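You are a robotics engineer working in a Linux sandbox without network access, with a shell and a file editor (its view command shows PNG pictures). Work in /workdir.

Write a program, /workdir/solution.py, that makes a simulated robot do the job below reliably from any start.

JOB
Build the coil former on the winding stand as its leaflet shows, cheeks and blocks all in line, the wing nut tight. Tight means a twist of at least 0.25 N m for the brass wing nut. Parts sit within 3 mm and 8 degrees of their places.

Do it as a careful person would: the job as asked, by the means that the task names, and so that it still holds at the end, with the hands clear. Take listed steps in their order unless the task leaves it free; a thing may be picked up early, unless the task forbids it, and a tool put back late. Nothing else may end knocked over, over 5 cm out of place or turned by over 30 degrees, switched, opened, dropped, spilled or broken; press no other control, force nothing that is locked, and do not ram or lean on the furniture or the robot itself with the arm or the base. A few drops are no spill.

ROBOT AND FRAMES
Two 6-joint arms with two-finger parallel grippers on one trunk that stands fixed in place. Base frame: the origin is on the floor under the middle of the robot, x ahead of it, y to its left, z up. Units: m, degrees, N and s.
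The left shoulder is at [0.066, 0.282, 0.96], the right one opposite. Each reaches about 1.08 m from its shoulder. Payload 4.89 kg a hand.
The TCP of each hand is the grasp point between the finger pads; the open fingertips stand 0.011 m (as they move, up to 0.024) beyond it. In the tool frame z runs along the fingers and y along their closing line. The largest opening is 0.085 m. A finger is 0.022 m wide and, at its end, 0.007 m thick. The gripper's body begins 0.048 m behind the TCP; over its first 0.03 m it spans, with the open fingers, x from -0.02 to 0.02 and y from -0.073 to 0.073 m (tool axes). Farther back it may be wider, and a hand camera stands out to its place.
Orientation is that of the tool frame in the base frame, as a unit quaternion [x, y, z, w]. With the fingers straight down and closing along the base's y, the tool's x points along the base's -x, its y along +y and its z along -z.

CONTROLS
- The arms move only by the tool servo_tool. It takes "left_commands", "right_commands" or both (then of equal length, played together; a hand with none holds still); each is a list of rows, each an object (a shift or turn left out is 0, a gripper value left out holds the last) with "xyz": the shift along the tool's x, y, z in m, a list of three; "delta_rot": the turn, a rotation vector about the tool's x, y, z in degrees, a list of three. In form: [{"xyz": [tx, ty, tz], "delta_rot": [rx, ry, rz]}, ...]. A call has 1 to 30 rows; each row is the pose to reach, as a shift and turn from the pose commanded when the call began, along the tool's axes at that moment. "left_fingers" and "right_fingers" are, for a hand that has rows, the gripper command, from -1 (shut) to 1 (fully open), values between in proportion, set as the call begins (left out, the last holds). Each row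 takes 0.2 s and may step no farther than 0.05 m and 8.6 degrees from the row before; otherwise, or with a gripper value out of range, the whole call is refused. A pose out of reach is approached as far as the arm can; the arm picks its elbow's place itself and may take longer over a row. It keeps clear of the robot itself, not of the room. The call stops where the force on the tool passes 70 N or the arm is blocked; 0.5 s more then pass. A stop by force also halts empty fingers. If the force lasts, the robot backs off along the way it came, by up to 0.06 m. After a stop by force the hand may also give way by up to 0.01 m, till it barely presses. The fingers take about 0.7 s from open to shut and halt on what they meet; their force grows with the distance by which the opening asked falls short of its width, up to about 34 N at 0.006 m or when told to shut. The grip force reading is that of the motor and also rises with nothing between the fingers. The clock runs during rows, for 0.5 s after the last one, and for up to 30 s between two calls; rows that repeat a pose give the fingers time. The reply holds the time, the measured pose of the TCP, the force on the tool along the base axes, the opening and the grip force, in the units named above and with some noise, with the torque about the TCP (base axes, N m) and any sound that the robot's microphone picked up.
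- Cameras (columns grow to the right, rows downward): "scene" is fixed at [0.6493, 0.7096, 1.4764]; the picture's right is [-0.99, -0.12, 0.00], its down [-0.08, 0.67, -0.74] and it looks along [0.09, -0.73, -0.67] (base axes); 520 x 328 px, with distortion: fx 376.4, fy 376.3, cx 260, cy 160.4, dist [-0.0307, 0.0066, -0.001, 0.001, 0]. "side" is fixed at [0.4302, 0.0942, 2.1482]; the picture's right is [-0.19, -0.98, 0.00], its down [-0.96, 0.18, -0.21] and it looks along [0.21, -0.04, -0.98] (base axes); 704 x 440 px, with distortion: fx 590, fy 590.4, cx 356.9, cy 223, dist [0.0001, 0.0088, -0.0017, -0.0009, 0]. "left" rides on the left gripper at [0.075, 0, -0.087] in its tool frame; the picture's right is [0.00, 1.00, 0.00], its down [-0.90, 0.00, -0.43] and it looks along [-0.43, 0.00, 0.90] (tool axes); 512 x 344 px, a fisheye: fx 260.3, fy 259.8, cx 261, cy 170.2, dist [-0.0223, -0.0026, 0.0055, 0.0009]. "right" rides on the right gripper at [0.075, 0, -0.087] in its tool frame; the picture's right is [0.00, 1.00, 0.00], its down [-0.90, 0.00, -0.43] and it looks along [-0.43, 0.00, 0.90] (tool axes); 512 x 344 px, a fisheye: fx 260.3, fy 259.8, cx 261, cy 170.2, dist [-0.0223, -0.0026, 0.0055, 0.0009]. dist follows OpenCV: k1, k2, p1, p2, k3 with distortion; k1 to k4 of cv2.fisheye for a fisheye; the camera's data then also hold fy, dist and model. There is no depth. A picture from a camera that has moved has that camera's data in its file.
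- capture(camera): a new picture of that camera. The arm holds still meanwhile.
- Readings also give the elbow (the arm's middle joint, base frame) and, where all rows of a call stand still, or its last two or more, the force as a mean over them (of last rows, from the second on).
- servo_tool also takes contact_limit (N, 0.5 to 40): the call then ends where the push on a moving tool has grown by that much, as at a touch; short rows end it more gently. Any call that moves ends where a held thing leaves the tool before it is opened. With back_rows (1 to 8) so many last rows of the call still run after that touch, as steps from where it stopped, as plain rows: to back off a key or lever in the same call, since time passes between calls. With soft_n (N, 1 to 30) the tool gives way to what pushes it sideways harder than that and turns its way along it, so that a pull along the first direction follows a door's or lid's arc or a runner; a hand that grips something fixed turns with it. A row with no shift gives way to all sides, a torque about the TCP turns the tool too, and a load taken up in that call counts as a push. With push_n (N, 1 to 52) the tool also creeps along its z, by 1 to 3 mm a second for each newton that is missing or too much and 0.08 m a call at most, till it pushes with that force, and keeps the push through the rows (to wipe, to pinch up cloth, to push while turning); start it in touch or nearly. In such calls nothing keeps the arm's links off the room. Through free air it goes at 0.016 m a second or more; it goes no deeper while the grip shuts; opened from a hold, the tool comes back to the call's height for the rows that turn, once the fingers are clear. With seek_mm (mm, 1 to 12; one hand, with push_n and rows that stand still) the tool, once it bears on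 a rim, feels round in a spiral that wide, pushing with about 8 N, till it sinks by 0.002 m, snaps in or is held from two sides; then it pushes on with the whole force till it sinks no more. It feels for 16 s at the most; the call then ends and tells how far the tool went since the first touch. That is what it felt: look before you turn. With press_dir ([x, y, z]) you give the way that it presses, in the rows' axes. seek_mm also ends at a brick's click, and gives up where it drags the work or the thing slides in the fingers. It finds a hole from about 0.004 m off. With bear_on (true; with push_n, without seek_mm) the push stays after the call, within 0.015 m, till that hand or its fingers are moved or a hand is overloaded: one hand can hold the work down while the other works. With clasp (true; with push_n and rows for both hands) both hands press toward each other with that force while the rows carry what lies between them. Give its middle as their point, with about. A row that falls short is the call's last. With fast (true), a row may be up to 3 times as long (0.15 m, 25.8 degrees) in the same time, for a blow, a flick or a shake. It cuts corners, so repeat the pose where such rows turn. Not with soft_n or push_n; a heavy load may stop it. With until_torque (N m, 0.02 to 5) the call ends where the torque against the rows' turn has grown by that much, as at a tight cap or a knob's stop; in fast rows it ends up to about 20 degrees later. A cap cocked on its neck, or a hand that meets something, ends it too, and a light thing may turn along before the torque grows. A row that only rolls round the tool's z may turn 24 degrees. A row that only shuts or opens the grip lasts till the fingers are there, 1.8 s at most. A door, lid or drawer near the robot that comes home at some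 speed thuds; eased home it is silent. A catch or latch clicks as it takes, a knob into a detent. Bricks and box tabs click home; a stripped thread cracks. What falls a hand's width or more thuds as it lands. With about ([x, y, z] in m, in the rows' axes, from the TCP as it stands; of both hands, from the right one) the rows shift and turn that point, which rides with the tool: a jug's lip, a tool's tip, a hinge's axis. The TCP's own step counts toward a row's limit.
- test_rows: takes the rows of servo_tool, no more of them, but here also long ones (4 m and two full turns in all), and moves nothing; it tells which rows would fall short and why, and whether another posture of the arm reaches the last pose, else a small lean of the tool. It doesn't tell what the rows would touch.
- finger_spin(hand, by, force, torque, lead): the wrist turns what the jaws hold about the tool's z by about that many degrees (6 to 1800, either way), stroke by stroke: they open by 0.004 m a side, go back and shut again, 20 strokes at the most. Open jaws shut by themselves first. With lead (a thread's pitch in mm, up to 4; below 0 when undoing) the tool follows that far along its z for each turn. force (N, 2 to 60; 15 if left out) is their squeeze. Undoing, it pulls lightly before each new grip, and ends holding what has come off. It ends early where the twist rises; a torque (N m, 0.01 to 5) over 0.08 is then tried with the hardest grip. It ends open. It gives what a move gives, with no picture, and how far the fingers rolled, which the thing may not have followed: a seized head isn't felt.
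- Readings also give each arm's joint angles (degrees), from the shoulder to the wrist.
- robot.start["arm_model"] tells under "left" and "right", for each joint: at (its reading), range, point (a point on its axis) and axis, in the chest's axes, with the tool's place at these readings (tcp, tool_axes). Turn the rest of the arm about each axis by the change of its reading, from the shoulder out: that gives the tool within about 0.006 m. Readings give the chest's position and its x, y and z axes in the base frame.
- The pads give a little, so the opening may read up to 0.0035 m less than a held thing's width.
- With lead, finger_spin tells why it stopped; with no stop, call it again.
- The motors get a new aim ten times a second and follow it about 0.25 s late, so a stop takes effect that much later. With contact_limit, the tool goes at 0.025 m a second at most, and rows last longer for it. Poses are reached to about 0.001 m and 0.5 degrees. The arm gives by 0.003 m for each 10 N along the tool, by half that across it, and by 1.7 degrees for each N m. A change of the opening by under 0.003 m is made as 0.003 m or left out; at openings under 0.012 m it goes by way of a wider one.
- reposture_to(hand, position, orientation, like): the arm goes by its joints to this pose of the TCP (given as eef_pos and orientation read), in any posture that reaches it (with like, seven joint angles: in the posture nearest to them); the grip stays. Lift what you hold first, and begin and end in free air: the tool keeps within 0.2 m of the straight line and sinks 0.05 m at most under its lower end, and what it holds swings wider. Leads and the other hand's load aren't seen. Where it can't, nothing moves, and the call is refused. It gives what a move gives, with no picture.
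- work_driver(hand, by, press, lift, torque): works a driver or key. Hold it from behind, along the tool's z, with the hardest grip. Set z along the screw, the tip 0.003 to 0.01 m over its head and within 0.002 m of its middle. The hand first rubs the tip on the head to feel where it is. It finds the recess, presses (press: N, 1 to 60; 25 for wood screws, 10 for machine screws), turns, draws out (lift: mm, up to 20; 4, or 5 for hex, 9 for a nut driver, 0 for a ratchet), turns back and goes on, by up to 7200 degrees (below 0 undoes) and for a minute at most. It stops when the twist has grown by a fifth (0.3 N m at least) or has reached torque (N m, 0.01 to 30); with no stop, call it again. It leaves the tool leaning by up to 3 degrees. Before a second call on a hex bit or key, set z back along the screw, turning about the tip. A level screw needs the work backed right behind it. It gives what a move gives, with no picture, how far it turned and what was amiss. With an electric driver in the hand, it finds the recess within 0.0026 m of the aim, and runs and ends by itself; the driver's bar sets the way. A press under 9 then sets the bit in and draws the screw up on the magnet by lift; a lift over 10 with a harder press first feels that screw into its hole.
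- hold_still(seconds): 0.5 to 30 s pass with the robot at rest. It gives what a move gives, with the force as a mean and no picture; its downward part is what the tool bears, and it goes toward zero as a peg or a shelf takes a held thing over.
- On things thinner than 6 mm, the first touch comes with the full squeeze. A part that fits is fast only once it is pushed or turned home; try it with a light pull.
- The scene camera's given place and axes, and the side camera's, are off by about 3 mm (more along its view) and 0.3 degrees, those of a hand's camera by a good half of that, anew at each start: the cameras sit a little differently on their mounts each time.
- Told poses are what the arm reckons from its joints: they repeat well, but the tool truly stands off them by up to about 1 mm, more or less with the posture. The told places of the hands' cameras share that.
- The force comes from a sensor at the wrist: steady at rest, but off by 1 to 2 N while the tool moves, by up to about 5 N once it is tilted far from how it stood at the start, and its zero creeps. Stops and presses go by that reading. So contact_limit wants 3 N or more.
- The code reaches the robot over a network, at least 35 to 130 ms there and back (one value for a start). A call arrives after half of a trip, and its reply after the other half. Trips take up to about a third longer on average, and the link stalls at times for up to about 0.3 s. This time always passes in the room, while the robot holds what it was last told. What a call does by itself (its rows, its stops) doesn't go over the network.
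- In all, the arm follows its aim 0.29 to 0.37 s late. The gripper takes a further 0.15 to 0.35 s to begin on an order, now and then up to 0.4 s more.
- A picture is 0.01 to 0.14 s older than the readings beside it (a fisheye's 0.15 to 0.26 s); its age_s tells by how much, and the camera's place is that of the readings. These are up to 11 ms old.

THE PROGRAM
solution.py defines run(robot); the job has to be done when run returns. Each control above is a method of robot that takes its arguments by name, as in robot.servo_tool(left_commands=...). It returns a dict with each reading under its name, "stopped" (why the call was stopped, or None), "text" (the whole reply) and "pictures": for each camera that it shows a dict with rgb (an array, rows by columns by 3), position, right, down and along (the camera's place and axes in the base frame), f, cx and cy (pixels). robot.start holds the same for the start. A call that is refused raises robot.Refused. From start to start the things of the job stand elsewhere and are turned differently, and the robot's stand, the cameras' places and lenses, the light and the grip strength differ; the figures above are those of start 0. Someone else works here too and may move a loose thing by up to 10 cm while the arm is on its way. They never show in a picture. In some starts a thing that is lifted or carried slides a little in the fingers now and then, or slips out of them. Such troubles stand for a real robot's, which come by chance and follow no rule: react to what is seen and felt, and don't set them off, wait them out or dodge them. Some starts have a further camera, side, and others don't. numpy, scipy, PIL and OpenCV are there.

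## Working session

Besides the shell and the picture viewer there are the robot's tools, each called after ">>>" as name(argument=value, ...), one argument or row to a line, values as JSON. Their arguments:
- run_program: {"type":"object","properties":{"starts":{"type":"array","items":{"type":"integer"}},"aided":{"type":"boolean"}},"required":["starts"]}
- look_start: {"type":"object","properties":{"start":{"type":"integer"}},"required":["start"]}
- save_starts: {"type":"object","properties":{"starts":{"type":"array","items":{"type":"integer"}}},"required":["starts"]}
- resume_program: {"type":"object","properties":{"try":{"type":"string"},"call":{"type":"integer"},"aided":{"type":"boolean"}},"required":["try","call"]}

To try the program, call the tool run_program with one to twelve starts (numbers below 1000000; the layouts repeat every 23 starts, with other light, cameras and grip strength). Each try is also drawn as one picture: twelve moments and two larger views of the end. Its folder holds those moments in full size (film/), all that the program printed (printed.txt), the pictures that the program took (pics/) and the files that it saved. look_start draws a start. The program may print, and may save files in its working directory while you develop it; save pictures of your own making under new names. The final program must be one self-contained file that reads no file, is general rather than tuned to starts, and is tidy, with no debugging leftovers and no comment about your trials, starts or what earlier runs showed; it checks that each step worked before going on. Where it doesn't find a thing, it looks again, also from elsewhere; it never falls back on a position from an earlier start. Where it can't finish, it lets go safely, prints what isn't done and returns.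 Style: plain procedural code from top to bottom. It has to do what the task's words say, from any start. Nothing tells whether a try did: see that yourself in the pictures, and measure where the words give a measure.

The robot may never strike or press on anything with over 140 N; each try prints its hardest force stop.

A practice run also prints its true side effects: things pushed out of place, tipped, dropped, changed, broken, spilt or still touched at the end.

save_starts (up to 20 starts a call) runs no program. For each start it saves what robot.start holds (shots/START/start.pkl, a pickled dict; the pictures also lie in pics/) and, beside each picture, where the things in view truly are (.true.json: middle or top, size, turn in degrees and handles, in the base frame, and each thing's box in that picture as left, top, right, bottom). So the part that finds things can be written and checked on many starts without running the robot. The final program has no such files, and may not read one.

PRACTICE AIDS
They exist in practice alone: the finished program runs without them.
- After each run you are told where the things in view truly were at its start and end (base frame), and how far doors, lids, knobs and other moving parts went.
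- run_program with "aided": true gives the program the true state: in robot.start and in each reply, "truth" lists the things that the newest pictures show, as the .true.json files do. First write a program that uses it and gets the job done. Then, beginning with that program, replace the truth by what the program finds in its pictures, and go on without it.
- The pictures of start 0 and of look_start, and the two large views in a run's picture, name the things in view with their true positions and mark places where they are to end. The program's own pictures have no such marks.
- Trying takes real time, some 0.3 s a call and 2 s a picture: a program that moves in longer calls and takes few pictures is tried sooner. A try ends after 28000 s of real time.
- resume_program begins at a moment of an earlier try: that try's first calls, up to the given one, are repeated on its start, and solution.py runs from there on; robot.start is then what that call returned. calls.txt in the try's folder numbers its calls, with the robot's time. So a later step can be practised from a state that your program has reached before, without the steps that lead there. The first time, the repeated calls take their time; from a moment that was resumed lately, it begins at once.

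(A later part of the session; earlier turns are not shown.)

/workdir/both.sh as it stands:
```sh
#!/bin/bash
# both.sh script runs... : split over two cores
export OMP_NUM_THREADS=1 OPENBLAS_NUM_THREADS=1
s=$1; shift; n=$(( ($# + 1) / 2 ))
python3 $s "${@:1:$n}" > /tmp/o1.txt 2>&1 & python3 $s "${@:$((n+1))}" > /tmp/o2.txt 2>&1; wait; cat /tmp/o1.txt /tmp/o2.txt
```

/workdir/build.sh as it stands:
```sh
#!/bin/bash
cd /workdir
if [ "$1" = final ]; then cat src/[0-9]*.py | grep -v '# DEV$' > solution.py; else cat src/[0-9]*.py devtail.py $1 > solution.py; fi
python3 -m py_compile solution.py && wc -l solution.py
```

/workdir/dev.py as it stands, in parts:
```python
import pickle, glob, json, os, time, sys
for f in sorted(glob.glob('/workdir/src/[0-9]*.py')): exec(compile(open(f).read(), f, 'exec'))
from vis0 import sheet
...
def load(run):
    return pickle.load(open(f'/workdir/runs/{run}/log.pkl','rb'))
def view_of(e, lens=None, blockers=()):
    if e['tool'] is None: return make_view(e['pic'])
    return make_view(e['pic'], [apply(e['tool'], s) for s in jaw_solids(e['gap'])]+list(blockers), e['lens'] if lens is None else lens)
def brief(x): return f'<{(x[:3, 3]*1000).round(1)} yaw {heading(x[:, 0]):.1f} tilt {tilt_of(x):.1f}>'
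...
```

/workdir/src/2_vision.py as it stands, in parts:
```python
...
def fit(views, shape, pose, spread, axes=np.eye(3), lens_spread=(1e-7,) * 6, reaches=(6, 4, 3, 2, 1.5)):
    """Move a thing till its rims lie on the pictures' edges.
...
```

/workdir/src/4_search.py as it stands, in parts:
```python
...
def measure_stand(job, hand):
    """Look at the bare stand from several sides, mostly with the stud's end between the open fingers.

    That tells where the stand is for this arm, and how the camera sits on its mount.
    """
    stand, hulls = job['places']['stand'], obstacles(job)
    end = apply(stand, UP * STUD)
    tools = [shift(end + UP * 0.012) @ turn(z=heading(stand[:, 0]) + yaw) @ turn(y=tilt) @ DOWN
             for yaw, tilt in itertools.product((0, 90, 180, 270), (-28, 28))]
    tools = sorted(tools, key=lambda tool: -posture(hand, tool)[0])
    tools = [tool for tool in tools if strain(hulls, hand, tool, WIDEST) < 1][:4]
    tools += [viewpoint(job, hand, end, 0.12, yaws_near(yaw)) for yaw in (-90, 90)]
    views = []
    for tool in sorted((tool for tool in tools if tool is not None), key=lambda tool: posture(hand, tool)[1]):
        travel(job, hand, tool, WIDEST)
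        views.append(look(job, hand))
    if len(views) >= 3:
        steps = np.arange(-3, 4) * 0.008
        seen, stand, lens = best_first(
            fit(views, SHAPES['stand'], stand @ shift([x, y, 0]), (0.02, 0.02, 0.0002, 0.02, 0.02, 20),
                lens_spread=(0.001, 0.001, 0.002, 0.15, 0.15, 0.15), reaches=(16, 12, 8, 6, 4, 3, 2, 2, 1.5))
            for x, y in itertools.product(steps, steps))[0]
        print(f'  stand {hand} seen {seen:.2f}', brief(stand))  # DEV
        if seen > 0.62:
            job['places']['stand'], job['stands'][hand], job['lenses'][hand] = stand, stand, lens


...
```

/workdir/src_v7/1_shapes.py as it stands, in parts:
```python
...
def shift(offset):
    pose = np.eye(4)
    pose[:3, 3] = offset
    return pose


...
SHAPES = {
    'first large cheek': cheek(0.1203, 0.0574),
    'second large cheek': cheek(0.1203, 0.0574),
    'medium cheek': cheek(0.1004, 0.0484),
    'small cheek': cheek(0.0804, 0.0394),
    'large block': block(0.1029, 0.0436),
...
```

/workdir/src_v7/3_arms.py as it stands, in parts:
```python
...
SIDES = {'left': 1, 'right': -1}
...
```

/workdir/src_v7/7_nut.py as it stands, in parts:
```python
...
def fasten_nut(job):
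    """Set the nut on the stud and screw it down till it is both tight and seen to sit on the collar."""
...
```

```bash
cd /workdir && cat > t_fix.py <<'E'
exec(open('dev.py').read())
import base64
L=load('031_start1739'); job=pickle.load(open('runs/031_start1739/job_2058.pkl','rb'))
old=job['places']['stand']
for hand in SIDES:
    E=[e for e in L if e['who'][-1]=='measure_stand' and e['camera']==hand]
    s,st,lens=fit([view_of(e,np.eye(4)) for e in E], SHAPES['stand'], shift([0,-.009,0])@old, (0.02, 0.02, 0.0002, 0.02, 0.02, 20),lens_spread=(0.001, 0.001, 0.002, 0.15, 0.15, 0.15),reaches=(16, 12, 8, 6, 4, 3, 2, 2, 1.5))
    job['stands'][hand]=job['places']['stand']=st; job['lenses'][hand]=lens; print(s,brief(st))
print(job['mounted'],list(job['places']))
open('x_res.py','w').write(f'''
import base64
def build(job):
    job.update(pickle.loads(base64.b64decode({base64.b64encode(pickle.dumps(job))!r})))
    fasten_nut(job)
''')
E
python3 t_fix.py && ./build.sh x_res.py && ./both.sh t_recheck.py $(ls runs | grep -E '^03[01]_|^028_|^025_') > /tmp/rc.txt; wc -l /tmp/rc.txt; grep -v -E 'was True now True|was False now False' /tmp/rc.txt | cut -c1-220 | head -20
```

```text
0.7625569261433796 <[849.8 -90.4 730.6] yaw 89.8 tilt 0.0>
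0.7817565778732338 <[850.3 -89.9 730.6] yaw 89.9 tilt 0.0>
['first large cheek', 'large block', 'second large cheek', 'medium block', 'medium cheek', 'small block', 'small cheek', 'collar'] ['stand', 'leaflet', 'spool', 'board', 'blue carton', 'red carton', 'first large cheek', 'large block', 'second large cheek', 'medium block', 'medium cheek', 'small block', 'small cheek', 'collar']
1613 solution.py
482 /tmp/rc.txt
025_start4611 19 assign was True now False err - ('wing nut', [])
028_start4621 17 assign was False now True err -   recheck medium block seen 0.97 of 0.7 colour 1.00 round 0.00 <[730.2 -68.9 730. ] yaw 47.2 tilt 0.0> 3
031_start1133 31 reloc was True now False err - ('small block', [])
031_start7003 18 assign was True now False err - ('wing nut', ['  recheck wing nut seen 0.55 of 0.62 colour 0.11 round 0.19 <[1194.3 -208.3  732.1] yaw -21.7 tilt 4.8> 6'])
031_start7026 18 assign was True now False err - ('wing nut', ['  recheck wing nut seen 0.56 of 0.62 colour 0.26 round 0.25 <[1188.2 -209.5  724.4] yaw -9.3 tilt 6.8> 24'])
```

>>> resume_program(
  try="031_start1739",
  call=2058,
)

```text
start 1739: the program ran to its end; ended at 4759 s after 121 calls; force stops 0; side effects: none; picture: runs/032_start1739/film.png
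truly, at the start (base frame, m): large former cheek middle [0.9, 0.142, 0.75], turned 3.0 degrees; large former block middle [0.783, -0.262, 0.736], turned 13.0 degrees; large former cheek middle [0.75, 0.019, 0.75], turned 5.0 degrees; medium former block middle [0.676, -0.235, 0.736], turned -112.0 degrees; medium former cheek middle [0.74, 0.128, 0.75], turned 7.0 degrees; small former block middle [0.768, -0.399, 0.736], turned -26.0 degrees; small former cheek middle [0.909, 0.033, 0.75], turned 9.0 degrees; steel clamp collar middle [0.933, -0.163, 0.735], turned 77.0 degrees; brass wing nut middle [0.817, -0.174, 0.742], turned -6.0 degrees
truly, at the end (base frame, m): large former cheek middle [0.85, -0.09, 0.782], turned 90.0 degrees; large former block middle [0.85, -0.091, 0.791], turned -90.0 degrees; large former cheek middle [0.85, -0.09, 0.8], turned -90.0 degrees; medium former block middle [0.85, -0.091, 0.809], turned 90.0 degrees; medium former cheek middle [0.85, -0.091, 0.818], turned -90.0 degrees; small former block middle [0.85, -0.09, 0.827], turned -90.0 degrees; small former cheek middle [0.85, -0.09, 0.836], turned -90.0 degrees; steel clamp collar middle [0.85, -0.09, 0.844], turned -151.0 degrees; brass wing nut middle [0.85, -0.09, 0.863], turned -12.0 degrees
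truly, parts that move: brown spares mailer left inner wall turns from 90 (shut) to 0 (open) degrees: -0 at the start, -0 to -0 on the way, -0 at the end; brown spares mailer left wall top turns from 90 (shut) to 0 (open) degrees: -0 at the start, -0 to -0 on the way, -0 at the end; brown spares mailer left outer wall turns from 90 (shut) to 0 (open) degrees: -0 at the start, -0 to -0 on the way, -0 at the end; brown spares mailer left back ear turns from 90 (shut) to 0 (open) degrees: 0 at the start, 0 to 0 on the way, 0 at the end; brown spares mailer left front ear turns from 90 (shut) to 0 (open) degrees: -0 at the start, -0 to -0 on the way, -0 at the end
  touch short 0.2 seen 0.78 [-0.3  0.2 -0. ] 0.0
  on stand wing nut 0.78 <[  0.1   0.2 128.1] yaw 99.4 tilt 0.1>
  twist 0.6 0
  on stand wing nut 0.88 <[  0.2   0.3 119.4] yaw 78.4 tilt 0.1>
The coil former is built and its wing nut is tight.
peak twist 0.68 force 5.4 calls 121 looks 11 real 200 cpu 15
```

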